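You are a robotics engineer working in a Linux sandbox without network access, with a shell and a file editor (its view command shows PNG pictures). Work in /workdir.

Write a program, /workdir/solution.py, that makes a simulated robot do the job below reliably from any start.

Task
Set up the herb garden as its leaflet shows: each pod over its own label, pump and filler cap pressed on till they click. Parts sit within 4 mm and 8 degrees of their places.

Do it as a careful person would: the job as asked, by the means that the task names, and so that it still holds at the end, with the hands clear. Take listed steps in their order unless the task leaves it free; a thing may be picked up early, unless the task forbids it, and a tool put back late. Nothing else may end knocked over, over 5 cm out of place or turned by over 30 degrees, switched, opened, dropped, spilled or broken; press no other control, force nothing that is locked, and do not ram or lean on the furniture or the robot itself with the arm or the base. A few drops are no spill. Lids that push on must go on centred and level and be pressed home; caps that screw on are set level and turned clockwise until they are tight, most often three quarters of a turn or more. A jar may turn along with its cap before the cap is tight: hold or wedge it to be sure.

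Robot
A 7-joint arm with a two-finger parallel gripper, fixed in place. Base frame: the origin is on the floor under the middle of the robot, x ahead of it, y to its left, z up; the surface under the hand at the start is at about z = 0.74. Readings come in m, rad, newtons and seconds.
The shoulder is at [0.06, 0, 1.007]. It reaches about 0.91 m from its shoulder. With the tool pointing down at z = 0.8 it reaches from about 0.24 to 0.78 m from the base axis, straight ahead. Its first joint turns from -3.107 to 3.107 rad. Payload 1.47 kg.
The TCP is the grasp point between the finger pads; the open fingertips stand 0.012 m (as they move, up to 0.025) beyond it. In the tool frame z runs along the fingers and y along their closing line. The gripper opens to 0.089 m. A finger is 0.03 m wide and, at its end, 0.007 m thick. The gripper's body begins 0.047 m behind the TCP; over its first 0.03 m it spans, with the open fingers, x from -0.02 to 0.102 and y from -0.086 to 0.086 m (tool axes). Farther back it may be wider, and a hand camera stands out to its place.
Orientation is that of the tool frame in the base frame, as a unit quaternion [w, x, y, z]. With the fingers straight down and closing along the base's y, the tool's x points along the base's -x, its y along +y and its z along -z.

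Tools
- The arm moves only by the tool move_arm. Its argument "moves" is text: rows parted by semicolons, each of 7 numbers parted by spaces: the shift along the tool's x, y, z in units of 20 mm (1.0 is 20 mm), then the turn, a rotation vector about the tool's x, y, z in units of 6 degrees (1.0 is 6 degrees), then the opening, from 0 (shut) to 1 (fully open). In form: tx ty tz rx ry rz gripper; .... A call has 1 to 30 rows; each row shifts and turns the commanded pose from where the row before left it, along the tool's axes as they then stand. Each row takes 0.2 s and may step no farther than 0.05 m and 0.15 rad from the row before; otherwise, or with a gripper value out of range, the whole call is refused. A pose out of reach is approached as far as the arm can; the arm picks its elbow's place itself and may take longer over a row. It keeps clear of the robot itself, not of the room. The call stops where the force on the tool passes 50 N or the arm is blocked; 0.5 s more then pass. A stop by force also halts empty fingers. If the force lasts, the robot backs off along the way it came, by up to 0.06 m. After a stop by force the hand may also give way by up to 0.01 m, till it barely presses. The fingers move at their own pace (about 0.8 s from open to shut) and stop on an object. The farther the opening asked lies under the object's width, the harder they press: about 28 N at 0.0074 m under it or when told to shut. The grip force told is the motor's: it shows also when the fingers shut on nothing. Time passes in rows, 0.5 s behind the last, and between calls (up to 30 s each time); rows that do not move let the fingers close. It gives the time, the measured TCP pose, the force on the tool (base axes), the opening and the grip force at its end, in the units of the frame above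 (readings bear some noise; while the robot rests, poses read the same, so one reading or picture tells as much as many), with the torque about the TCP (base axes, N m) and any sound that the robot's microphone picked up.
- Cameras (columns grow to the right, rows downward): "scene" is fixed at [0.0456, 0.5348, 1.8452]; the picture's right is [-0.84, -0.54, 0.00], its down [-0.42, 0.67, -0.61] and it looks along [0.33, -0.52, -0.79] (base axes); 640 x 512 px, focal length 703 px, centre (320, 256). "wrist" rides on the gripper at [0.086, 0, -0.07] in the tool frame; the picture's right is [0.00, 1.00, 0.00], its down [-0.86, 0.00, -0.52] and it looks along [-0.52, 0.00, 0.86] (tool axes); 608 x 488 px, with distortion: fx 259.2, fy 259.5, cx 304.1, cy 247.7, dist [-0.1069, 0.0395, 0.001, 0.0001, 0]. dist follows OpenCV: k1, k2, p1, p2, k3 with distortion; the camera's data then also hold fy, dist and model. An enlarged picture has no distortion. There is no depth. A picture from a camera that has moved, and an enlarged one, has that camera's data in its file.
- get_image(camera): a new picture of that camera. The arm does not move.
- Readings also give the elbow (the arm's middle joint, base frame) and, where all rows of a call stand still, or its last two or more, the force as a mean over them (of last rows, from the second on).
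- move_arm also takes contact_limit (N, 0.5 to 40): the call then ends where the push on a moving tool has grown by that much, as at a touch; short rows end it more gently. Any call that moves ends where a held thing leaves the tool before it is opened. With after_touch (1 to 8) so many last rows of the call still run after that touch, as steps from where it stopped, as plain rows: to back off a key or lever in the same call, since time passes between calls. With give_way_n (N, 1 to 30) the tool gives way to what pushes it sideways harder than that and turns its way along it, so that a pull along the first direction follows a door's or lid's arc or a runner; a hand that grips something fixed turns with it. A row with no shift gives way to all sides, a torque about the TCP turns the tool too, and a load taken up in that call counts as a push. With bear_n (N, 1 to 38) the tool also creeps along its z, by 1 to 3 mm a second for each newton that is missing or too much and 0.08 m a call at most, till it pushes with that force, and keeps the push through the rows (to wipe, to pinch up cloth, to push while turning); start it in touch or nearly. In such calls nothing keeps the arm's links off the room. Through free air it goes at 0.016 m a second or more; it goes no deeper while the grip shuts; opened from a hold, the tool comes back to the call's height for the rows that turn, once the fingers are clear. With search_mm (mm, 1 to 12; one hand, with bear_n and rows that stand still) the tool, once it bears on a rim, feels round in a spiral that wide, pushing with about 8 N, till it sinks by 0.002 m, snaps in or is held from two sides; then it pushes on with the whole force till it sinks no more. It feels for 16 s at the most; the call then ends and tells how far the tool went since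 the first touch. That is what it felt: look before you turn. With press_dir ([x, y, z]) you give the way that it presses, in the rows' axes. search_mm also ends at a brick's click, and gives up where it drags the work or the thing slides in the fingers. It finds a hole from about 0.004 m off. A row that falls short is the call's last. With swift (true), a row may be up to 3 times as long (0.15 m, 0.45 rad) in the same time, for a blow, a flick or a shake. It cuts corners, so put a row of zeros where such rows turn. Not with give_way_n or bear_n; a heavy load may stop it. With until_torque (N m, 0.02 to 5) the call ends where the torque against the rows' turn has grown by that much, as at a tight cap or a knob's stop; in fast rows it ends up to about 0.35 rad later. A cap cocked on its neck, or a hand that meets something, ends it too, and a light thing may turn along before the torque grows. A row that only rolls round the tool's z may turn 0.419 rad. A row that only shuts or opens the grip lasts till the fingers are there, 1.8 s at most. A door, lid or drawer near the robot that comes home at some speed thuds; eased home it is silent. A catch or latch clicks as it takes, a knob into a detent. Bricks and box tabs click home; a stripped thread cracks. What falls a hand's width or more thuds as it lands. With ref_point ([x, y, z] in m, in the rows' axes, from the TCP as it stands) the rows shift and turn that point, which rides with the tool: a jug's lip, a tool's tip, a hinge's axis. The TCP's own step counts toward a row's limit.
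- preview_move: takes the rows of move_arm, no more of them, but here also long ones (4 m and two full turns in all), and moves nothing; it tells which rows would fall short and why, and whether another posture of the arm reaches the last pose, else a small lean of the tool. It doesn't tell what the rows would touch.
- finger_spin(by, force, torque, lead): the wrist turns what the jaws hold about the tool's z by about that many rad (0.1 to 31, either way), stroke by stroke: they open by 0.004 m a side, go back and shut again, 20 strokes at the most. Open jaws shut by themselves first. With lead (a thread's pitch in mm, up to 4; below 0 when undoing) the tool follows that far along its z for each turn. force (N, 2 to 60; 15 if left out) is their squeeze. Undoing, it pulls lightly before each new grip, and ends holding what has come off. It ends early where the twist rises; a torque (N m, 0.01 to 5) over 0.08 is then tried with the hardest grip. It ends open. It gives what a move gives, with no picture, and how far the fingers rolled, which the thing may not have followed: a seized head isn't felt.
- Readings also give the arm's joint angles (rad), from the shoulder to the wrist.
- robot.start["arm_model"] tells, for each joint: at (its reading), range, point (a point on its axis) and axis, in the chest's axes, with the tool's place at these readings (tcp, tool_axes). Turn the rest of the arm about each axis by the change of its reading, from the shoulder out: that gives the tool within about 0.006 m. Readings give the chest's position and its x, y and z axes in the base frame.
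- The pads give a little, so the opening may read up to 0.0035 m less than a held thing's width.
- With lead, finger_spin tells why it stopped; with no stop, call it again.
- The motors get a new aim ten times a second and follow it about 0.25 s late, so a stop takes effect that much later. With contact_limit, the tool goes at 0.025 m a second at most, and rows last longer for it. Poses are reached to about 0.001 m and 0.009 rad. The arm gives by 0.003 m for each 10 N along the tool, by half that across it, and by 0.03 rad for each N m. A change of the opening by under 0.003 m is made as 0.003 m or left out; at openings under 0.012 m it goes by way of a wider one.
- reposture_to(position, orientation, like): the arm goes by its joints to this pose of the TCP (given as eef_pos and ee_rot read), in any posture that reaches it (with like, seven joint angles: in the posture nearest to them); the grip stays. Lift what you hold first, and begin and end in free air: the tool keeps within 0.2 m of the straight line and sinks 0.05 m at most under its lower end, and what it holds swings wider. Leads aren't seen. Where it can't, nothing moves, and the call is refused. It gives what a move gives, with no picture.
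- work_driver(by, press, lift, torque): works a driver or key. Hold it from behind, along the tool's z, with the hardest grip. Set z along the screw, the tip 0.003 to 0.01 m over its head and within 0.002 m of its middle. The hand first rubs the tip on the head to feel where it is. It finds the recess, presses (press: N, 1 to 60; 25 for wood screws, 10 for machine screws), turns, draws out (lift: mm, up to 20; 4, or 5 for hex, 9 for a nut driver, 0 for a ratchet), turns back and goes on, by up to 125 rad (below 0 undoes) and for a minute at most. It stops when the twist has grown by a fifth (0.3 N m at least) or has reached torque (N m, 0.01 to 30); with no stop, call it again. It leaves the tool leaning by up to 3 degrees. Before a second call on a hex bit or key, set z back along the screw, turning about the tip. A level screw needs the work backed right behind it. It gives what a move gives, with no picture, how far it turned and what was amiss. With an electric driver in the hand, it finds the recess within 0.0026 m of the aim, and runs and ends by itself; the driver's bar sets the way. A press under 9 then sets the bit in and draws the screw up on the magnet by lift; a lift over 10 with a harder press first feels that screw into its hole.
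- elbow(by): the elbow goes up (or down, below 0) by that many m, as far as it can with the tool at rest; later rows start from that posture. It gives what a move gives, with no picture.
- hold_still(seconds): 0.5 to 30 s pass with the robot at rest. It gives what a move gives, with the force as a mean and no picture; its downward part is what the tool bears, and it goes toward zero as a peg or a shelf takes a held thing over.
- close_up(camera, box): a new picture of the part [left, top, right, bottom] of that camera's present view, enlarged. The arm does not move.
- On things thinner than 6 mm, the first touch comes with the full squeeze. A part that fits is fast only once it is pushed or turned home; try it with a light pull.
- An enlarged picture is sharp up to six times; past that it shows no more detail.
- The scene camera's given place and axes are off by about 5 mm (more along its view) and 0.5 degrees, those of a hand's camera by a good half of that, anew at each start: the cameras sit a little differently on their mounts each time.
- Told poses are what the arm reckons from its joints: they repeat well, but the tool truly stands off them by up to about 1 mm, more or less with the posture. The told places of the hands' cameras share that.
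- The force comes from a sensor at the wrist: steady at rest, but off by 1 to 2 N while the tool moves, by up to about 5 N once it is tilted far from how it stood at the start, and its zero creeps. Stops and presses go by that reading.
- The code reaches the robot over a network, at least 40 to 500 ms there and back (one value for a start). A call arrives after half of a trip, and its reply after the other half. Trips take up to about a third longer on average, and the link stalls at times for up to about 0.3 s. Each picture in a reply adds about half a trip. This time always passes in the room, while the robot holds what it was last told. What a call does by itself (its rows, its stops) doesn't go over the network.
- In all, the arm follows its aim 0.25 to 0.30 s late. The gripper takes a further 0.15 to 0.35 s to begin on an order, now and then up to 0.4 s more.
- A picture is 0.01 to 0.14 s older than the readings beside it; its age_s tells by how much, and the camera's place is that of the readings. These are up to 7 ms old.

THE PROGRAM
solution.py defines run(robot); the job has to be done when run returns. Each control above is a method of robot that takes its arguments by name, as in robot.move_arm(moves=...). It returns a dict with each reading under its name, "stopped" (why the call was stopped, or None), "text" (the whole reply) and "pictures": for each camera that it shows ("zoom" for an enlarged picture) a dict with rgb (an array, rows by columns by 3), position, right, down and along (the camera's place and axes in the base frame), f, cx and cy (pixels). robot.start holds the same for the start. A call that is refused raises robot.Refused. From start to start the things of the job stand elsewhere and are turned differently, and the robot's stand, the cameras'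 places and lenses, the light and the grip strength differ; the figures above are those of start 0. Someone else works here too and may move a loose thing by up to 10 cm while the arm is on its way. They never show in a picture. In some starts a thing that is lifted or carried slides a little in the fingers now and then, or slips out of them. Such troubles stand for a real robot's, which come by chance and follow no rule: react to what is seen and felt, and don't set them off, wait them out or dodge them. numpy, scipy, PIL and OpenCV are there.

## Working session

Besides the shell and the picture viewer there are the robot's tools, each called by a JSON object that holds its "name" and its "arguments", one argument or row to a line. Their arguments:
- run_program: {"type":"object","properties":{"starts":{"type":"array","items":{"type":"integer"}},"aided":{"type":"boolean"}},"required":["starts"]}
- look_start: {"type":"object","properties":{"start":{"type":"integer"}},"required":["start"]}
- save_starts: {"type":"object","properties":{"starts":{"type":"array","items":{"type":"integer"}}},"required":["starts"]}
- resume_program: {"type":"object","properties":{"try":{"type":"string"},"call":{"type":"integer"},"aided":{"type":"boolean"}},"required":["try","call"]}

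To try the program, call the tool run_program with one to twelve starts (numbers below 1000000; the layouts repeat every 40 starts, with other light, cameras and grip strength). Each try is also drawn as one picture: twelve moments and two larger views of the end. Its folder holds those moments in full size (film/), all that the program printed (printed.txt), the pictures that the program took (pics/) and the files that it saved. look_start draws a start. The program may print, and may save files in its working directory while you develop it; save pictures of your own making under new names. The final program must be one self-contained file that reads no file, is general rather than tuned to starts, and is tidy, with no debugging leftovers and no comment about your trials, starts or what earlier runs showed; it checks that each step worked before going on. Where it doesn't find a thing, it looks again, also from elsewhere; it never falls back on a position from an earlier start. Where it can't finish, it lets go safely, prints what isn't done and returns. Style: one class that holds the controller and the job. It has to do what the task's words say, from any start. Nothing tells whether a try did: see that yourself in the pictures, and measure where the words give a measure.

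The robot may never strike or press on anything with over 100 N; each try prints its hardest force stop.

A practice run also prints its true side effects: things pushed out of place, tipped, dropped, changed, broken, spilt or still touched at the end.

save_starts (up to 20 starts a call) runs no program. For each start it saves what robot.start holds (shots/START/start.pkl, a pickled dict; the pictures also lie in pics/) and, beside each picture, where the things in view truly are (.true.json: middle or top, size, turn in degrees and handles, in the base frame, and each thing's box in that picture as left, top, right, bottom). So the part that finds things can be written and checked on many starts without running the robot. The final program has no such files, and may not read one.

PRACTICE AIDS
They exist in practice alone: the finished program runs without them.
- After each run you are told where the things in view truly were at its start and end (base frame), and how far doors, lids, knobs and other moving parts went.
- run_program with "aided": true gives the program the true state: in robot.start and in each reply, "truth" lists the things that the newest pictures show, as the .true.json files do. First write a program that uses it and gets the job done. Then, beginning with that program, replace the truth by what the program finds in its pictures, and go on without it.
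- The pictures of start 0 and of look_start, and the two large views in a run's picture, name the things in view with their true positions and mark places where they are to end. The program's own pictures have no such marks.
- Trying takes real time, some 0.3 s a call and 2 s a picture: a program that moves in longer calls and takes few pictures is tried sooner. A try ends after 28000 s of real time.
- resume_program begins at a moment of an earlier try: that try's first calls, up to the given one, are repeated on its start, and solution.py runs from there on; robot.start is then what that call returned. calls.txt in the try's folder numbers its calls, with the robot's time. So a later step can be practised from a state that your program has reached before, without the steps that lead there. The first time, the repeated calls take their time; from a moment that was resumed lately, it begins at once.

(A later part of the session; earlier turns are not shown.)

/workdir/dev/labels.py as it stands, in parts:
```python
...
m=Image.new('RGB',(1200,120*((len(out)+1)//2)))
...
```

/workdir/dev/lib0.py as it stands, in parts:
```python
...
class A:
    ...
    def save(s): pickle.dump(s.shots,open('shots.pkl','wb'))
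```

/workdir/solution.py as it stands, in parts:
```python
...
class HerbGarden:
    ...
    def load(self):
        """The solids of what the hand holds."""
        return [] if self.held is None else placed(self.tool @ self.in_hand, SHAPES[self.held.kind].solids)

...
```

View /tmp/m.png

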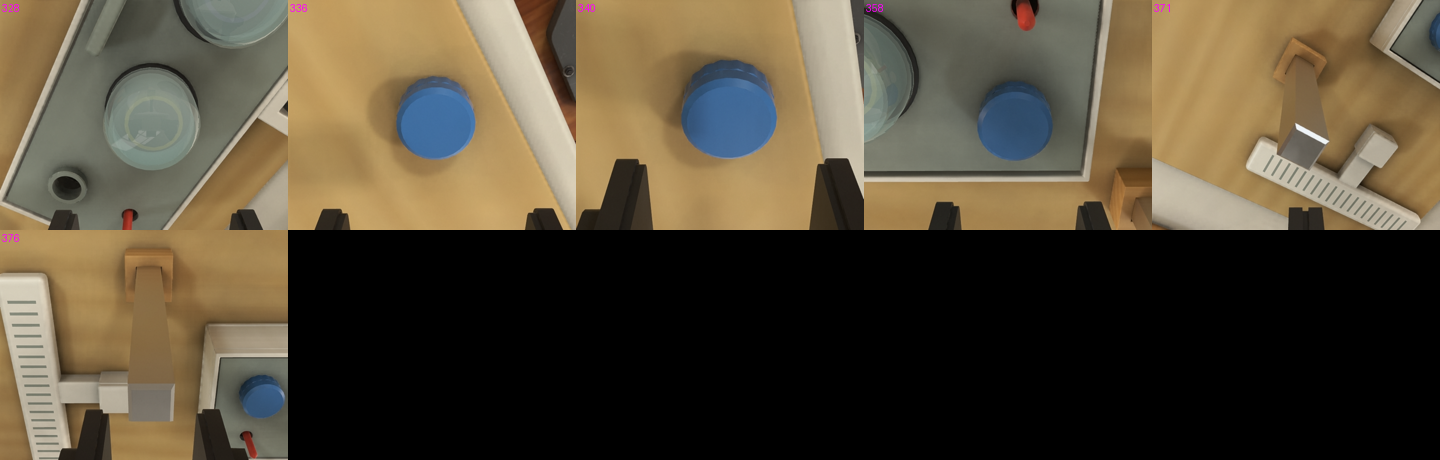

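{"name": "run_program", "arguments": {
  "starts": [36,116,100,101,102,123,127,130,134,138,145,153]
}}

```text
start 36: the program ran to its end; ended at 1329 s after 498 calls; force stops 0; side effects: none; picture: runs/038_start36/film.png
truly, at the start (base frame, m): level float middle [0.405, -0.32, 0.787], turned 63.0 degrees; planter deck middle [0.341, -0.031, 0.761], turned 106.0 degrees; grow basket middle [0.408, 0.27, 0.773], turned 99.0 degrees; basil pod middle [0.665, 0.021, 0.754], turned -95.0 degrees; sprouting dome middle [0.58, 0.125, 0.764], turned -67.0 degrees; grow basket middle [0.581, 0.288, 0.773], turned 19.0 degrees; sage pod middle [0.654, 0.123, 0.767], turned -99.0 degrees; sprouting dome middle [0.27, 0.183, 0.764], turned 80.0 degrees; grow basket middle [0.488, 0.25, 0.773], turned -90.0 degrees; dill pod middle [0.683, 0.225, 0.767], turned 80.0 degrees; sprouting dome middle [0.499, 0.136, 0.764], turned -55.0 degrees; lamp post middle [0.408, -0.27, 0.843], turned -90.0 degrees; grow lamp middle [0.558, -0.397, 0.762], turned -20.0 degrees; water pump middle [0.365, -0.242, 0.766], turned 170.0 degrees; filler cap middle [0.356, -0.327, 0.756], turned 129.0 degrees; planter tank middle [0.525, -0.07, 0.778], turned -90.0 degrees
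truly, at the end (base frame, m): level float middle [0.534, -0.187, 0.795], turned 3.0 degrees; planter deck middle [0.508, -0.071, 0.813], turned -90.0 degrees; grow basket middle [0.508, -0.046, 0.793], turned -171.0 degrees; basil pod middle [0.508, 0.023, 0.799], turned -149.0 degrees; sprouting dome middle [0.508, -0.046, 0.825], turned -111.0 degrees; grow basket middle [0.508, -0.115, 0.793], turned -111.0 degrees; sage pod middle [0.508, -0.046, 0.799], turned -41.0 degrees; sprouting dome middle [0.507, -0.114, 0.825], turned -54.0 degrees; grow basket middle [0.508, 0.024, 0.793], turned 31.0 degrees; dill pod middle [0.509, -0.115, 0.799], turned 32.0 degrees; sprouting dome middle [0.507, 0.024, 0.825], turned 31.0 degrees; lamp post middle [0.579, -0.07, 0.865], turned 90.0 degrees; grow lamp middle [0.539, -0.07, 0.952], turned -90.0 degrees; filler cap middle [0.489, -0.183, 0.814], turned -75.0 degrees; planter tank middle [0.525, -0.07, 0.778], turned -90.0 degrees; garden kit board middle [0.448, -0.07, 0.756], turned -90.0 degrees
Looking again: the basil did not come up.
Looking again: the dome did not come up.
The herb garden is set up.

start 116: the program ran to its end; ended at 1145 s after 460 calls; force stops 0; side effects: none; picture: runs/038_start116/film.png
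truly, at the start (base frame, m): level float middle [0.405, -0.32, 0.787], turned 63.0 degrees; planter deck middle [0.341, -0.031, 0.761], turned 106.0 degrees; grow basket middle [0.408, 0.27, 0.773], turned 99.0 degrees; basil pod middle [0.665, 0.021, 0.754], turned -95.0 degrees; sprouting dome middle [0.58, 0.125, 0.764], turned -67.0 degrees; grow basket middle [0.581, 0.288, 0.773], turned 19.0 degrees; sage pod middle [0.654, 0.123, 0.767], turned -99.0 degrees; sprouting dome middle [0.27, 0.183, 0.764], turned 80.0 degrees; grow basket middle [0.488, 0.25, 0.773], turned -90.0 degrees; dill pod middle [0.683, 0.225, 0.767], turned 80.0 degrees; sprouting dome middle [0.499, 0.136, 0.764], turned -55.0 degrees; lamp post middle [0.408, -0.27, 0.843], turned -90.0 degrees; grow lamp middle [0.558, -0.397, 0.762], turned -20.0 degrees; water pump middle [0.365, -0.242, 0.766], turned 170.0 degrees; filler cap middle [0.356, -0.327, 0.756], turned 129.0 degrees; planter tank middle [0.525, -0.07, 0.778], turned -90.0 degrees
truly, at the end (base frame, m): level float middle [0.534, -0.186, 0.795], turned 94.0 degrees; planter deck middle [0.509, -0.07, 0.813], turned -90.0 degrees; grow basket middle [0.509, -0.045, 0.793], turned -172.0 degrees; basil pod middle [0.507, 0.025, 0.799], turned 136.0 degrees; sprouting dome middle [0.508, -0.045, 0.825], turned -98.0 degrees; grow basket middle [0.509, -0.114, 0.793], turned 151.0 degrees; sage pod middle [0.509, -0.046, 0.799], turned 93.0 degrees; sprouting dome middle [0.508, -0.113, 0.825], turned 111.0 degrees; grow basket middle [0.508, 0.025, 0.793], turned -60.0 degrees; dill pod middle [0.508, -0.115, 0.799], turned -92.0 degrees; sprouting dome middle [0.508, 0.024, 0.825], turned -100.0 degrees; lamp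 post middle [0.579, -0.07, 0.865], turned 90.0 degrees; grow lamp middle [0.539, -0.071, 0.951], turned -90.0 degrees; filler cap middle [0.489, -0.182, 0.814], turned -74.0 degrees; planter tank middle [0.526, -0.07, 0.778], turned -90.0 degrees; garden kit board middle [0.448, -0.07, 0.756], turned -90.0 degrees
Looking again: the arm did not get there (stopped in row 5: the held thing left the tool; the commanded pose is now the measured one).
The herb garden is set up.

start 100: the program ran to its end; ended at 1367 s after 474 calls; force stops 0; side effects: none; picture: runs/038_start100/film.png
truly, at the start (base frame, m): level float middle [0.373, -0.452, 0.787], turned 69.0 degrees; planter deck middle [0.43, -0.098, 0.761], turned -105.0 degrees; grow basket middle [0.407, 0.174, 0.773], turned 94.0 degrees; basil pod middle [0.678, 0.092, 0.775], turned 102.0 degrees; sprouting dome middle [0.376, 0.101, 0.764], turned -107.0 degrees; grow basket middle [0.494, 0.212, 0.773], turned -31.0 degrees; sage pod middle [0.763, 0.074, 0.76], turned -11.0 degrees; sprouting dome middle [0.503, 0.115, 0.764], turned -90.0 degrees; grow basket middle [0.605, 0.176, 0.773], turned 42.0 degrees; dill pod middle [0.721, 0.169, 0.775], turned -2.0 degrees; sprouting dome middle [0.587, 0.092, 0.764], turned -121.0 degrees; lamp post middle [0.508, -0.32, 0.843], turned -90.0 degrees; grow lamp middle [0.618, -0.389, 0.762], turned 0.0 degrees; water pump middle [0.397, -0.302, 0.766], turned -6.0 degrees; filler cap middle [0.547, -0.487, 0.756], turned -63.0 degrees
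truly, at the end (base frame, m): level float middle [0.634, -0.236, 0.795], turned -166.0 degrees; planter deck middle [0.609, -0.121, 0.813], turned -90.0 degrees; grow basket middle [0.609, -0.166, 0.793], turned 110.0 degrees; basil pod middle [0.607, -0.027, 0.799], turned 1.0 degrees; sprouting dome middle [0.608, -0.166, 0.825], turned -74.0 degrees; grow basket middle [0.609, -0.096, 0.793], turned 150.0 degrees; sage pod middle [0.609, -0.094, 0.799], turned 47.0 degrees; sprouting dome middle [0.609, -0.096, 0.825], turned 0.0 degrees; grow basket middle [0.608, -0.026, 0.793], turned 57.0 degrees; dill pod middle [0.608, -0.166, 0.799], turned -28.0 degrees; sprouting dome middle [0.608, -0.026, 0.825], turned 75.0 degrees; lamp post middle [0.679, -0.12, 0.865], turned 0.0 degrees; grow lamp middle [0.639, -0.12, 0.951], turned -90.0 degrees; filler cap middle [0.589, -0.233, 0.814], turned -153.0 degrees; planter tank middle [0.626, -0.12, 0.778], turned -90.0 degrees; garden kit board middle [0.548, -0.12, 0.756], turned -90.0 degrees
Looking again: the pump is not where it was.
Looking again: the arm did not get there (stopped in row 25: the held thing left the tool; the commanded pose is now the measured one).
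The herb garden is set up.

start 101: the program ran to its end; ended at 1264 s after 465 calls; force stops 0; side effects: none; picture: runs/038_start101/film.png
truly, at the start (base frame, m): level float middle [0.421, -0.654, 0.779], turned 164.0 degrees; planter deck middle [0.338, -0.218, 0.761], turned 91.0 degrees; grow basket middle [0.337, 0.069, 0.773], turned 175.0 degrees; basil pod middle [0.512, -0.028, 0.775], turned 168.0 degrees; sprouting dome middle [0.275, -0.011, 0.764], turned -41.0 degrees; grow basket middle [0.628, 0.069, 0.773], turned 63.0 degrees; sage pod middle [0.652, -0.13, 0.767], turned -144.0 degrees; sprouting dome middle [0.403, -0.035, 0.764], turned -90.0 degrees; grow basket middle [0.525, 0.06, 0.773], turned 167.0 degrees; dill pod middle [0.715, -0.012, 0.767], turned 95.0 degrees; sprouting dome middle [0.574, -0.066, 0.764], turned 87.0 degrees; lamp post middle [0.408, -0.47, 0.843], turned -90.0 degrees; grow lamp middle [0.518, -0.539, 0.762], turned 0.0 degrees; water pump middle [0.671, -0.425, 0.755], turned 87.0 degrees; filler cap middle [0.283, -0.521, 0.756], turned -70.0 degrees; folded yellow t-shirt middle [0.404, 0.24, 0.771], turned -89.0 degrees
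truly, at the end (base frame, m): level float middle [0.535, -0.386, 0.795], turned -121.0 degrees; planter deck middle [0.508, -0.271, 0.813], turned -90.0 degrees; grow basket middle [0.507, -0.316, 0.793], turned -112.0 degrees; basil pod middle [0.509, -0.175, 0.799], turned -16.0 degrees; sprouting dome middle [0.508, -0.316, 0.825], turned -104.0 degrees; grow basket middle [0.508, -0.246, 0.793], turned 77.0 degrees; sage pod middle [0.507, -0.245, 0.799], turned -147.0 degrees; sprouting dome middle [0.508, -0.246, 0.825], turned 42.0 degrees; grow basket middle [0.509, -0.175, 0.793], turned 2.0 degrees; dill pod middle [0.508, -0.317, 0.799], turned 168.0 degrees; sprouting dome middle [0.509, -0.175, 0.825], turned 146.0 degrees; lamp post middle [0.579, -0.27, 0.865], turned -90.0 degrees; grow lamp middle [0.539, -0.27, 0.951], turned -90.0 degrees; filler cap middle [0.487, -0.383, 0.814], turned 139.0 degrees; planter tank middle [0.526, -0.27, 0.778], turned -90.0 degrees; garden kit board middle [0.448, -0.27, 0.756], turned -90.0 degrees
Looking again: the arm did not get there (stopped in row 20: the held thing left the tool; the commanded pose is now the measured one).
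Looking again: the dome has moved.
The herb garden is set up.

start 102: the program ran to its end; ended at 1049 s after 422 calls; force stops 0; side effects: none; picture: runs/038_start102/film.png
truly, at the start (base frame, m): level float middle [0.278, -0.569, 0.787], turned 75.0 degrees; planter deck middle [0.283, -0.27, 0.761], turned -90.0 degrees; grow basket middle [0.223, 0.05, 0.773], turned 179.0 degrees; basil pod middle [0.504, -0.007, 0.775], turned 62.0 degrees; sprouting dome middle [0.23, -0.062, 0.764], turned 120.0 degrees; grow basket middle [0.357, 0.067, 0.773], turned -173.0 degrees; sage pod middle [0.367, -0.221, 0.775], turned -57.0 degrees; sprouting dome middle [0.407, -0.023, 0.764], turned -1.0 degrees; grow basket middle [0.476, 0.078, 0.773], turned -179.0 degrees; dill pod middle [0.616, -0.001, 0.767], turned -178.0 degrees; sprouting dome middle [0.512, -0.083, 0.764], turned 1.0 degrees; lamp post middle [0.358, -0.47, 0.843], turned -90.0 degrees; grow lamp middle [0.52, -0.559, 0.762], turned 121.0 degrees; water pump middle [0.302, -0.48, 0.766], turned -99.0 degrees; filler cap middle [0.376, -0.595, 0.756], turned 31.0 degrees; garden kit board middle [0.398, -0.27, 0.756], turned -90.0 degrees
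truly, at the end (base frame, m): level float middle [0.483, -0.386, 0.795], turned -45.0 degrees; planter deck middle [0.458, -0.271, 0.813], turned -90.0 degrees; grow basket middle [0.458, -0.317, 0.793], turned 0.0 degrees; basil pod middle [0.458, -0.175, 0.799], turned 47.0 degrees; sprouting dome middle [0.458, -0.317, 0.825], turned 72.0 degrees; grow basket middle [0.458, -0.246, 0.793], turned 96.0 degrees; sage pod middle [0.458, -0.245, 0.799], turned -166.0 degrees; sprouting dome middle [0.458, -0.246, 0.825], turned -178.0 degrees; grow basket middle [0.458, -0.175, 0.793], turned 56.0 degrees; dill pod middle [0.457, -0.317, 0.799], turned -17.0 degrees; sprouting dome middle [0.458, -0.175, 0.825], turned -72.0 degrees; lamp post middle [0.529, -0.27, 0.865], turned 90.0 degrees; grow lamp middle [0.489, -0.27, 0.951], turned -90.0 degrees; filler cap middle [0.438, -0.383, 0.814], turned 166.0 degrees; planter tank middle [0.476, -0.27, 0.778], turned -90.0 degrees; garden kit board middle [0.398, -0.27, 0.756], turned -90.0 degrees
Looking again: the fingers missed the basket.
The herb garden is set up.

start 123: the program ran to its end; ended at 1366 s after 527 calls; force stops 0; side effects: none; picture: runs/038_start123/film.png
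truly, at the start (base frame, m): level float middle [0.405, -0.641, 0.749], turned -179.0 degrees; planter deck middle [0.383, -0.22, 0.761], turned -90.0 degrees; grow basket middle [0.513, -0.009, 0.773], turned 130.0 degrees; basil pod middle [0.674, 0.113, 0.775], turned -173.0 degrees; sprouting dome middle [0.323, 0.015, 0.764], turned 145.0 degrees; grow basket middle [0.364, 0.1, 0.773], turned 46.0 degrees; sage pod middle [0.725, 0.06, 0.754], turned 89.0 degrees; sprouting dome middle [0.416, 0.005, 0.764], turned 124.0 degrees; grow basket middle [0.53, 0.078, 0.773], turned -117.0 degrees; dill pod middle [0.719, -0.181, 0.766], turned -72.0 degrees; sprouting dome middle [0.615, 0.028, 0.764], turned -5.0 degrees; lamp post middle [0.458, -0.42, 0.843], turned -90.0 degrees; grow lamp middle [0.568, -0.489, 0.762], turned 0.0 degrees; water pump middle [0.367, -0.44, 0.766], turned 22.0 degrees; filler cap middle [0.332, -0.503, 0.756], turned -78.0 degrees; folded yellow t-shirt middle [0.454, 0.29, 0.771], turned -89.0 degrees
truly, at the end (base frame, m): level float middle [0.584, -0.336, 0.795], turned 150.0 degrees; planter deck middle [0.558, -0.221, 0.813], turned -90.0 degrees; grow basket middle [0.558, -0.126, 0.793], turned -79.0 degrees; basil pod middle [0.559, -0.127, 0.799], turned -131.0 degrees; sprouting dome middle [0.559, -0.266, 0.825], turned -50.0 degrees; grow basket middle [0.559, -0.266, 0.793], turned 136.0 degrees; sage pod middle [0.557, -0.195, 0.799], turned 0.0 degrees; sprouting dome middle [0.558, -0.196, 0.825], turned 155.0 degrees; grow basket middle [0.558, -0.196, 0.793], turned -133.0 degrees; dill pod middle [0.558, -0.267, 0.799], turned -39.0 degrees; sprouting dome middle [0.557, -0.126, 0.825], turned 56.0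 degrees; lamp post middle [0.629, -0.22, 0.865], turned 90.0 degrees; grow lamp middle [0.589, -0.22, 0.951], turned -90.0 degrees; filler cap middle [0.538, -0.333, 0.814], turned 86.0 degrees; planter tank middle [0.576, -0.22, 0.778], turned -90.0 degrees; garden kit board middle [0.498, -0.22, 0.756], turned -90.0 degrees
Looking again: the arm did not get there (stopped in row 4: the held thing left the tool; the commanded pose is now the measured one).
Looking again: the cap did not come up.
The herb garden is set up.

start 127: the program ran to its end; ended at 1330 s after 465 calls; force stops 0; side effects: none; picture: runs/038_start127/film.png
truly, at the start (base frame, m): level float middle [0.332, -0.369, 0.787], turned 26.0 degrees; planter deck middle [0.333, -0.07, 0.761], turned -90.0 degrees; grow basket middle [0.274, 0.251, 0.773], turned -5.0 degrees; basil pod middle [0.679, 0.299, 0.754], turned 97.0 degrees; sprouting dome middle [0.321, 0.123, 0.764], turned -27.0 degrees; grow basket middle [0.387, 0.27, 0.773], turned -176.0 degrees; sage pod middle [0.69, 0.218, 0.754], turned -116.0 degrees; sprouting dome middle [0.455, 0.129, 0.764], turned -50.0 degrees; grow basket middle [0.488, 0.25, 0.773], turned -90.0 degrees; dill pod middle [0.627, 0.183, 0.775], turned -179.0 degrees; sprouting dome middle [0.566, 0.202, 0.764], turned 102.0 degrees; lamp post middle [0.408, -0.27, 0.843], turned -90.0 degrees; grow lamp middle [0.489, -0.376, 0.762], turned -171.0 degrees; water pump middle [0.637, -0.166, 0.766], turned -66.0 degrees; filler cap middle [0.271, -0.372, 0.756], turned -92.0 degrees; folded yellow t-shirt middle [0.404, 0.44, 0.771], turned -89.0 degrees
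truly, at the end (base frame, m): level float middle [0.534, -0.186, 0.795], turned -80.0 degrees; planter deck middle [0.508, -0.07, 0.813], turned -90.0 degrees; grow basket middle [0.509, -0.115, 0.793], turned 9.0 degrees; basil pod middle [0.509, 0.025, 0.799], turned 60.0 degrees; sprouting dome middle [0.508, -0.045, 0.825], turned 2.0 degrees; grow basket middle [0.509, -0.045, 0.793], turned 139.0 degrees; sage pod middle [0.509, -0.045, 0.799], turned 90.0 degrees; sprouting dome middle [0.508, 0.025, 0.825], turned -158.0 degrees; grow basket middle [0.508, 0.025, 0.793], turned 0.0 degrees; dill pod middle [0.509, -0.114, 0.799], turned -53.0 degrees; sprouting dome middle [0.508, -0.114, 0.825], turned 150.0 degrees; lamp post middle [0.579, -0.07, 0.865], turned 90.0 degrees; grow lamp middle [0.539, -0.07, 0.951], turned -90.0 degrees; filler cap middle [0.488, -0.182, 0.814], turned -12.0 degrees; planter tank middle [0.526, -0.07, 0.778], turned -90.0 degrees; garden kit board middle [0.448, -0.07, 0.756], turned -90.0 degrees
Looking again: the arm did not get there (stopped in row 7: the held thing left the tool; the commanded pose is now the measured one).
The herb garden is set up.

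start 130: the program ran to its end; ended at 1030 s after 419 calls; force stops 0; side effects: none; picture: runs/038_start130/film.png
truly, at the start (base frame, m): level float middle [0.331, -0.583, 0.787], turned 141.0 degrees; planter deck middle [0.383, -0.27, 0.761], turned -90.0 degrees; grow basket middle [0.355, 0.069, 0.773], turned 45.0 degrees; basil pod middle [0.707, -0.088, 0.767], turned 25.0 degrees; sprouting dome middle [0.385, -0.056, 0.764], turned -18.0 degrees; grow basket middle [0.453, 0.05, 0.773], turned -90.0 degrees; sage pod middle [0.712, -0.226, 0.767], turned 9.0 degrees; sprouting dome middle [0.463, -0.085, 0.764], turned 6.0 degrees; grow basket middle [0.548, -0.064, 0.773], turned 67.0 degrees; dill pod middle [0.551, 0.08, 0.775], turned -162.0 degrees; sprouting dome middle [0.696, -0.005, 0.762], turned 122.0 degrees; lamp post middle [0.458, -0.47, 0.843], turned -90.0 degrees; grow lamp middle [0.614, -0.534, 0.762], turned 176.0 degrees; water pump middle [0.313, -0.477, 0.766], turned 135.0 degrees; filler cap middle [0.398, -0.539, 0.756], turned -107.0 degrees; planter tank middle [0.575, -0.27, 0.778], turned -90.0 degrees
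truly, at the end (base frame, m): level float middle [0.584, -0.386, 0.795], turned -161.0 degrees; planter deck middle [0.559, -0.271, 0.813], turned -90.0 degrees; grow basket middle [0.559, -0.317, 0.793], turned -142.0 degrees; basil pod middle [0.559, -0.177, 0.799], turned 159.0 degrees; sprouting dome middle [0.56, -0.245, 0.825], turned -92.0 degrees; grow basket middle [0.559, -0.245, 0.793], turned 105.0 degrees; sage pod middle [0.56, -0.246, 0.799], turned 158.0 degrees; sprouting dome middle [0.559, -0.177, 0.825], turned -113.0 degrees; grow basket middle [0.559, -0.176, 0.793], turned 172.0 degrees; dill pod middle [0.559, -0.317, 0.799], turned 134.0 degrees; sprouting dome middle [0.559, -0.317, 0.825], turned 33.0 degrees; lamp post middle [0.629, -0.27, 0.865], turned 0.0 degrees; grow lamp middle [0.589, -0.27, 0.951], turned -90.0 degrees; filler cap middle [0.538, -0.383, 0.814], turned 147.0 degrees; planter tank middle [0.576, -0.27, 0.778], turned -90.0 degrees; garden kit board middle [0.498, -0.27, 0.756], turned -90.0 degrees
The herb garden is set up.

start 134: the program ran to its end; ended at 1165 s after 511 calls; force stops 0; side effects: none; picture: runs/038_start134/film.png
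truly, at the start (base frame, m): level float middle [0.376, -0.33, 0.787], turned -108.0 degrees; planter deck middle [0.403, -0.039, 0.761], turned 75.0 degrees; grow basket middle [0.368, 0.25, 0.773], turned -90.0 degrees; basil pod middle [0.682, 0.011, 0.775], turned -11.0 degrees; sprouting dome middle [0.368, 0.165, 0.764], turned -90.0 degrees; grow basket middle [0.462, 0.215, 0.773], turned -156.0 degrees; sage pod middle [0.549, 0.195, 0.775], turned -96.0 degrees; sprouting dome middle [0.654, 0.202, 0.764], turned -172.0 degrees; grow basket middle [0.562, 0.272, 0.773], turned 158.0 degrees; dill pod middle [0.641, 0.264, 0.775], turned 58.0 degrees; sprouting dome middle [0.541, 0.139, 0.764], turned -4.0 degrees; lamp post middle [0.458, -0.27, 0.843], turned -90.0 degrees; grow lamp middle [0.6, -0.373, 0.762], turned -9.0 degrees; water pump middle [0.683, -0.265, 0.766], turned 43.0 degrees; filler cap middle [0.44, -0.438, 0.756], turned 45.0 degrees; garden kit board middle [0.498, -0.07, 0.756], turned -90.0 degrees
truly, at the end (base frame, m): level float middle [0.584, -0.186, 0.795], turned 73.0 degrees; planter deck middle [0.559, -0.07, 0.813], turned -90.0 degrees; grow basket middle [0.56, -0.116, 0.793], turned 30.0 degrees; basil pod middle [0.559, 0.024, 0.799], turned 165.0 degrees; sprouting dome middle [0.56, -0.116, 0.825], turned 30.0 degrees; grow basket middle [0.559, 0.025, 0.793], turned 173.0 degrees; sage pod middle [0.56, -0.045, 0.799], turned 37.0 degrees; sprouting dome middle [0.559, -0.045, 0.825], turned 157.0 degrees; grow basket middle [0.559, -0.045, 0.793], turned -96.0 degrees; dill pod middle [0.561, -0.115, 0.799], turned -167.0 degrees; sprouting dome middle [0.559, 0.025, 0.825], turned 26.0 degrees; lamp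 post middle [0.629, -0.07, 0.865], turned 0.0 degrees; grow lamp middle [0.589, -0.07, 0.951], turned -90.0 degrees; filler cap middle [0.539, -0.182, 0.814], turned -46.0 degrees; planter tank middle [0.576, -0.07, 0.778], turned -90.0 degrees; garden kit board middle [0.498, -0.07, 0.756], turned -90.0 degrees
Looking again: the post does not go in.
The herb garden is set up.

start 138: the program ran to its end; ended at 1096 s after 429 calls; force stops 0; side effects: none; picture: runs/038_start138/film.png
truly, at the start (base frame, m): level float middle [0.479, -0.397, 0.787], turned 108.0 degrees; planter deck middle [0.433, -0.12, 0.761], turned -90.0 degrees; grow basket middle [0.428, 0.196, 0.773], turned 56.0 degrees; basil pod middle [0.73, -0.077, 0.775], turned -8.0 degrees; sprouting dome middle [0.377, 0.093, 0.764], turned -105.0 degrees; grow basket middle [0.627, 0.1, 0.773], turned 66.0 degrees; sage pod middle [0.472, 0.114, 0.775], turned 17.0 degrees; sprouting dome middle [0.579, 0.185, 0.764], turned -129.0 degrees; grow basket middle [0.656, 0.215, 0.773], turned 174.0 degrees; dill pod middle [0.783, 0.174, 0.767], turned 145.0 degrees; sprouting dome middle [0.548, 0.085, 0.764], turned -4.0 degrees; lamp post middle [0.508, -0.32, 0.843], turned -90.0 degrees; grow lamp middle [0.658, -0.372, 0.762], turned 162.0 degrees; water pump middle [0.521, -0.031, 0.766], turned 82.0 degrees; filler cap middle [0.608, -0.497, 0.754], turned -73.0 degrees; garden kit board middle [0.548, -0.12, 0.756], turned -90.0 degrees
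truly, at the end (base frame, m): planter deck middle [0.609, -0.12, 0.813], turned -90.0 degrees; grow basket middle [0.61, -0.165, 0.793], turned -5.0 degrees; basil pod middle [0.608, -0.027, 0.799], turned 65.0 degrees; sprouting dome middle [0.61, -0.165, 0.825], turned -90.0 degrees; grow basket middle [0.609, -0.026, 0.793], turned -115.0 degrees; sage pod middle [0.608, -0.095, 0.799], turned -73.0 degrees; sprouting dome middle [0.609, -0.096, 0.825], turned -159.0 degrees; grow basket middle [0.609, -0.096, 0.793], turned -9.0 degrees; dill pod middle [0.609, -0.164, 0.799], turned 144.0 degrees; sprouting dome middle [0.609, -0.026, 0.825], turned -124.0 degrees; lamp post middle [0.679, -0.12, 0.865], turned 0.0 degrees; grow lamp middle [0.639, -0.12, 0.951], turned -90.0 degrees; filler cap middle [0.589, -0.232, 0.814], turned -143.0 degrees; planter tank middle [0.626, -0.12, 0.778], turned -90.0 degrees; garden kit board middle [0.548, -0.12, 0.756], turned -90.0 degrees
Looking again: the dill is not where it was.
The herb garden is set up.

start 145: the program ran to its end; ended at 1121 s after 429 calls; force stops 0; side effects: none; picture: runs/038_start145/film.png
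truly, at the start (base frame, m): level float middle [0.233, -0.465, 0.787], turned 44.0 degrees; planter deck middle [0.283, -0.12, 0.761], turned -90.0 degrees; grow basket middle [0.257, 0.22, 0.773], turned 8.0 degrees; basil pod middle [0.601, 0.129, 0.767], turned -35.0 degrees; sprouting dome middle [0.234, 0.121, 0.764], turned -82.0 degrees; grow basket middle [0.338, 0.21, 0.773], turned 105.0 degrees; sage pod middle [0.689, 0.159, 0.767], turned -156.0 degrees; sprouting dome middle [0.321, 0.092, 0.764], turned -98.0 degrees; grow basket middle [0.451, 0.195, 0.773], turned 38.0 degrees; dill pod middle [0.572, 0.064, 0.775], turned -175.0 degrees; sprouting dome middle [0.441, 0.091, 0.764], turned 131.0 degrees; lamp post middle [0.358, -0.32, 0.843], turned -90.0 degrees; grow lamp middle [0.531, -0.465, 0.762], turned -2.0 degrees; water pump middle [0.232, -0.332, 0.766], turned 20.0 degrees; filler cap middle [0.371, -0.46, 0.756], turned -102.0 degrees; planter tank middle [0.475, -0.12, 0.778], turned -90.0 degrees
truly, at the end (base frame, m): level float middle [0.484, -0.236, 0.795], turned 149.0 degrees; planter deck middle [0.459, -0.12, 0.813], turned -90.0 degrees; grow basket middle [0.46, -0.164, 0.793], turned 113.0 degrees; basil pod middle [0.458, -0.025, 0.799], turned 135.0 degrees; sprouting dome middle [0.459, -0.164, 0.825], turned -172.0 degrees; grow basket middle [0.459, -0.096, 0.793], turned -91.0 degrees; sage pod middle [0.458, -0.096, 0.799], turned 143.0 degrees; sprouting dome middle [0.459, -0.095, 0.825], turned -15.0 degrees; grow basket middle [0.458, -0.024, 0.793], turned -7.0 degrees; dill pod middle [0.459, -0.163, 0.799], turned 74.0 degrees; sprouting dome middle [0.458, -0.024, 0.825], turned 10.0 degrees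; lamp post middle [0.529, -0.12, 0.865], turned -180.0 degrees; grow lamp middle [0.489, -0.12, 0.95], turned -90.0 degrees; filler cap middle [0.439, -0.232, 0.814], turned 61.0 degrees; planter tank middle [0.476, -0.12, 0.778], turned -90.0 degrees; garden kit board middle [0.398, -0.12, 0.756], turned -90.0 degrees
The herb garden is set up.

start 153: the program ran to its end; ended at 1113 s after 444 calls; force stops 0; side effects: none; picture: runs/038_start153/film.png
truly, at the start (base frame, m): level float middle [0.513, -0.647, 0.75], turned 29.0 degrees; planter deck middle [0.283, -0.22, 0.761], turned -90.0 degrees; grow basket middle [0.249, 0.081, 0.773], turned 75.0 degrees; basil pod middle [0.577, 0.018, 0.775], turned -125.0 degrees; sprouting dome middle [0.214, -0.013, 0.764], turned 128.0 degrees; grow basket middle [0.353, 0.1, 0.773], turned -90.0 degrees; sage pod middle [0.39, -0.04, 0.775], turned -177.0 degrees; sprouting dome middle [0.363, 0.021, 0.764], turned -102.0 degrees; grow basket middle [0.526, 0.108, 0.773], turned -80.0 degrees; dill pod middle [0.283, -0.024, 0.775], turned -87.0 degrees; sprouting dome middle [0.438, 0.015, 0.764], turned -90.0 degrees; lamp post middle [0.358, -0.42, 0.843], turned -90.0 degrees; grow lamp middle [0.468, -0.489, 0.762], turned 0.0 degrees; water pump middle [0.316, -0.423, 0.766], turned -175.0 degrees; filler cap middle [0.276, -0.559, 0.756], turned -38.0 degrees; planter tank middle [0.475, -0.22, 0.778], turned -90.0 degrees
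truly, at the end (base frame, m): level float middle [0.484, -0.336, 0.795], turned -179.0 degrees; planter deck middle [0.458, -0.22, 0.813], turned -90.0 degrees; grow basket middle [0.458, -0.266, 0.793], turned 45.0 degrees; basil pod middle [0.459, -0.125, 0.799], turned -147.0 degrees; sprouting dome middle [0.459, -0.265, 0.825], turned 70.0 degrees; grow basket middle [0.458, -0.196, 0.793], turned 107.0 degrees; sage pod middle [0.458, -0.196, 0.799], turned -99.0 degrees; sprouting dome middle [0.458, -0.196, 0.825], turned -133.0 degrees; grow basket middle [0.458, -0.125, 0.793], turned -50.0 degrees; dill pod middle [0.457, -0.266, 0.799], turned 109.0 degrees; sprouting dome middle [0.457, -0.125, 0.825], turned 165.0 degrees; lamp post middle [0.529, -0.22, 0.865], turned -90.0 degrees; grow lamp middle [0.489, -0.22, 0.951], turned -90.0 degrees; filler cap middle [0.437, -0.332, 0.814], turned -173.0 degrees; planter tank middle [0.476, -0.22, 0.778], turned -90.0 degrees; herb garden leaflet middle [0.733, -0.19, 0.873], turned -86.0 degrees
The herb garden is set up.
```

```bash
cd /workdir; cmp solution.py runs/038_start153/solution.py && echo same; grep -nE "open\(|pickle|truth|import |^class |print\(" solution.py; grep -niE "#.*(trial|start [0-9]|run [0-9]|debug|todo)" solution.py; python3 dev/labels.py 038_start36:.526:-.07 038_start116:.526:-.07 038_start100:.626:-.12 038_start101:.526:-.27 038_start102:.476:-.27 038_start123:.576:-.22 038_start127:.526:-.07 038_start130:.576:-.27 038_start134:.576:-.07 038_start138:.626:-.12 038_start145:.476:-.12 038_start153:.476:-.22; cp /tmp/m.png /tmp/labels.png
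python3 - <<'E'
import glob,json,numpy as np,cv2
from PIL import Image,ImageDraw
T={36:(.526,-.07),116:(.526,-.07),100:(.626,-.12),101:(.526,-.27),102:(.476,-.27),123:(.576,-.22),127:(.526,-.07),130:(.576,-.27),134:(.576,-.07),138:(.626,-.12),145:(.476,-.12),153:(.476,-.22)}
M=Image.new('RGB',(1440,600))
def shots(n):
    for f in sorted(glob.glob(f'/workdir/runs/038_start{n}/pics/*_zoom.png'),key=lambda f:int(f.split('/')[-1].split('_')[0])): yield f,json.load(open(f[:-3]+'json'))
def px(c,p):
    d=np.array(p)-c['position']; return np.array([d@c['right'],d@c['down']])*c['f']/(d@c['along'])+(c['cx'],c['cy']),np.linalg.norm(d)
for i,(n,(x,y)) in enumerate(T.items()):
    p=(x-.0175+.026,y-.116,.795); last=None
    for f,c in shots(n):
        u,d=px(c,p)
        if d<.24 and abs(u-(304,244)).max()<25: last=f
    im=Image.open(last).convert('RGB').resize((240,192)); ImageDraw.Draw(im).text((2,2),str(n),fill=(255,0,255)); M.paste(im,(i%6*240,i//6*192))
S=[f for f,c in shots(138) if abs(px(c,(.634,-.236,.825))[0]-(304,230)).max()<200 and px(c,(.634,-.236,.825))[1]<.3][-6:]
for i,f in enumerate(S): M.paste(Image.open(f).convert('RGB').resize((240,192)),(i*240,400))
L=Image.open('/tmp/labels.png').resize((800,480)); A=Image.new('RGB',(1440,1080)); A.paste(M,(0,0)); A.paste(L,(0,600)); A.save('/tmp/m.png')
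E
```

```text
same
8:from contextlib import suppress
9:from itertools import cycle, permutations, product
10:from types import SimpleNamespace as Record
12:import cv2
13:import numpy as np
14:from numpy.linalg import inv, norm
15:from scipy.fft import fft2, ifft2
16:from scipy.ndimage import gaussian_filter, maximum_filter
17:from scipy.spatial.transform import Rotation
448:class HerbGarden:
1395:                print(f"Looking again: {trouble}.")
1405:            print("The herb garden is set up.")
1408:            print(f"Stopped: {trouble}. Not in place: {', '.join(left)}.")
```

View /tmp/m.png

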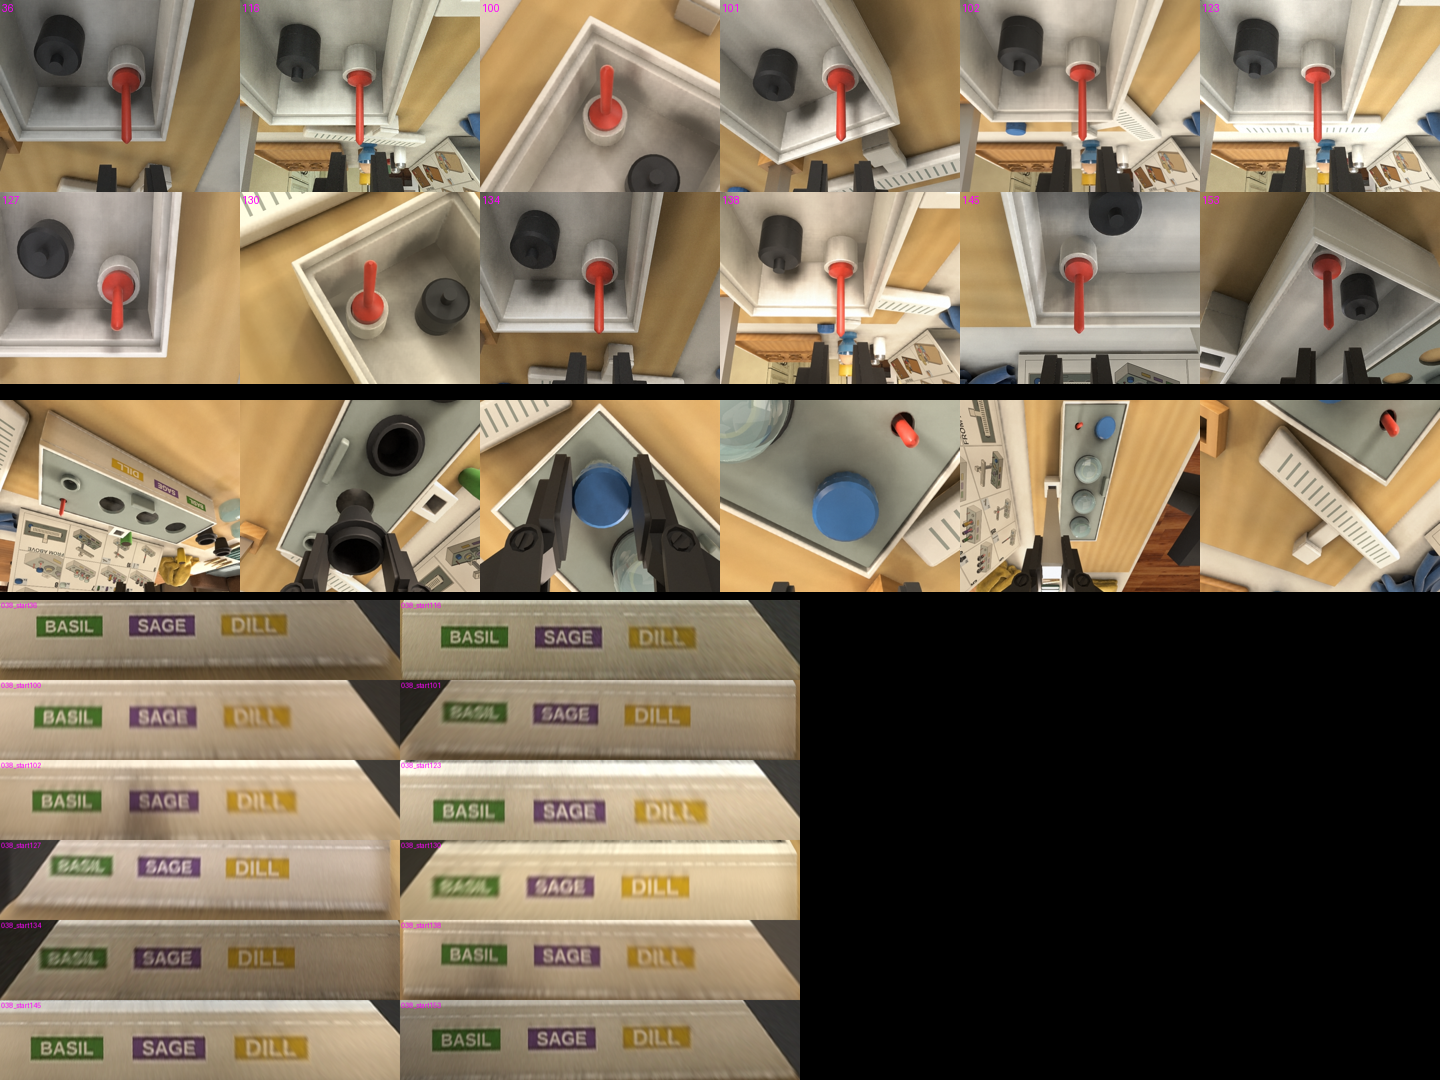

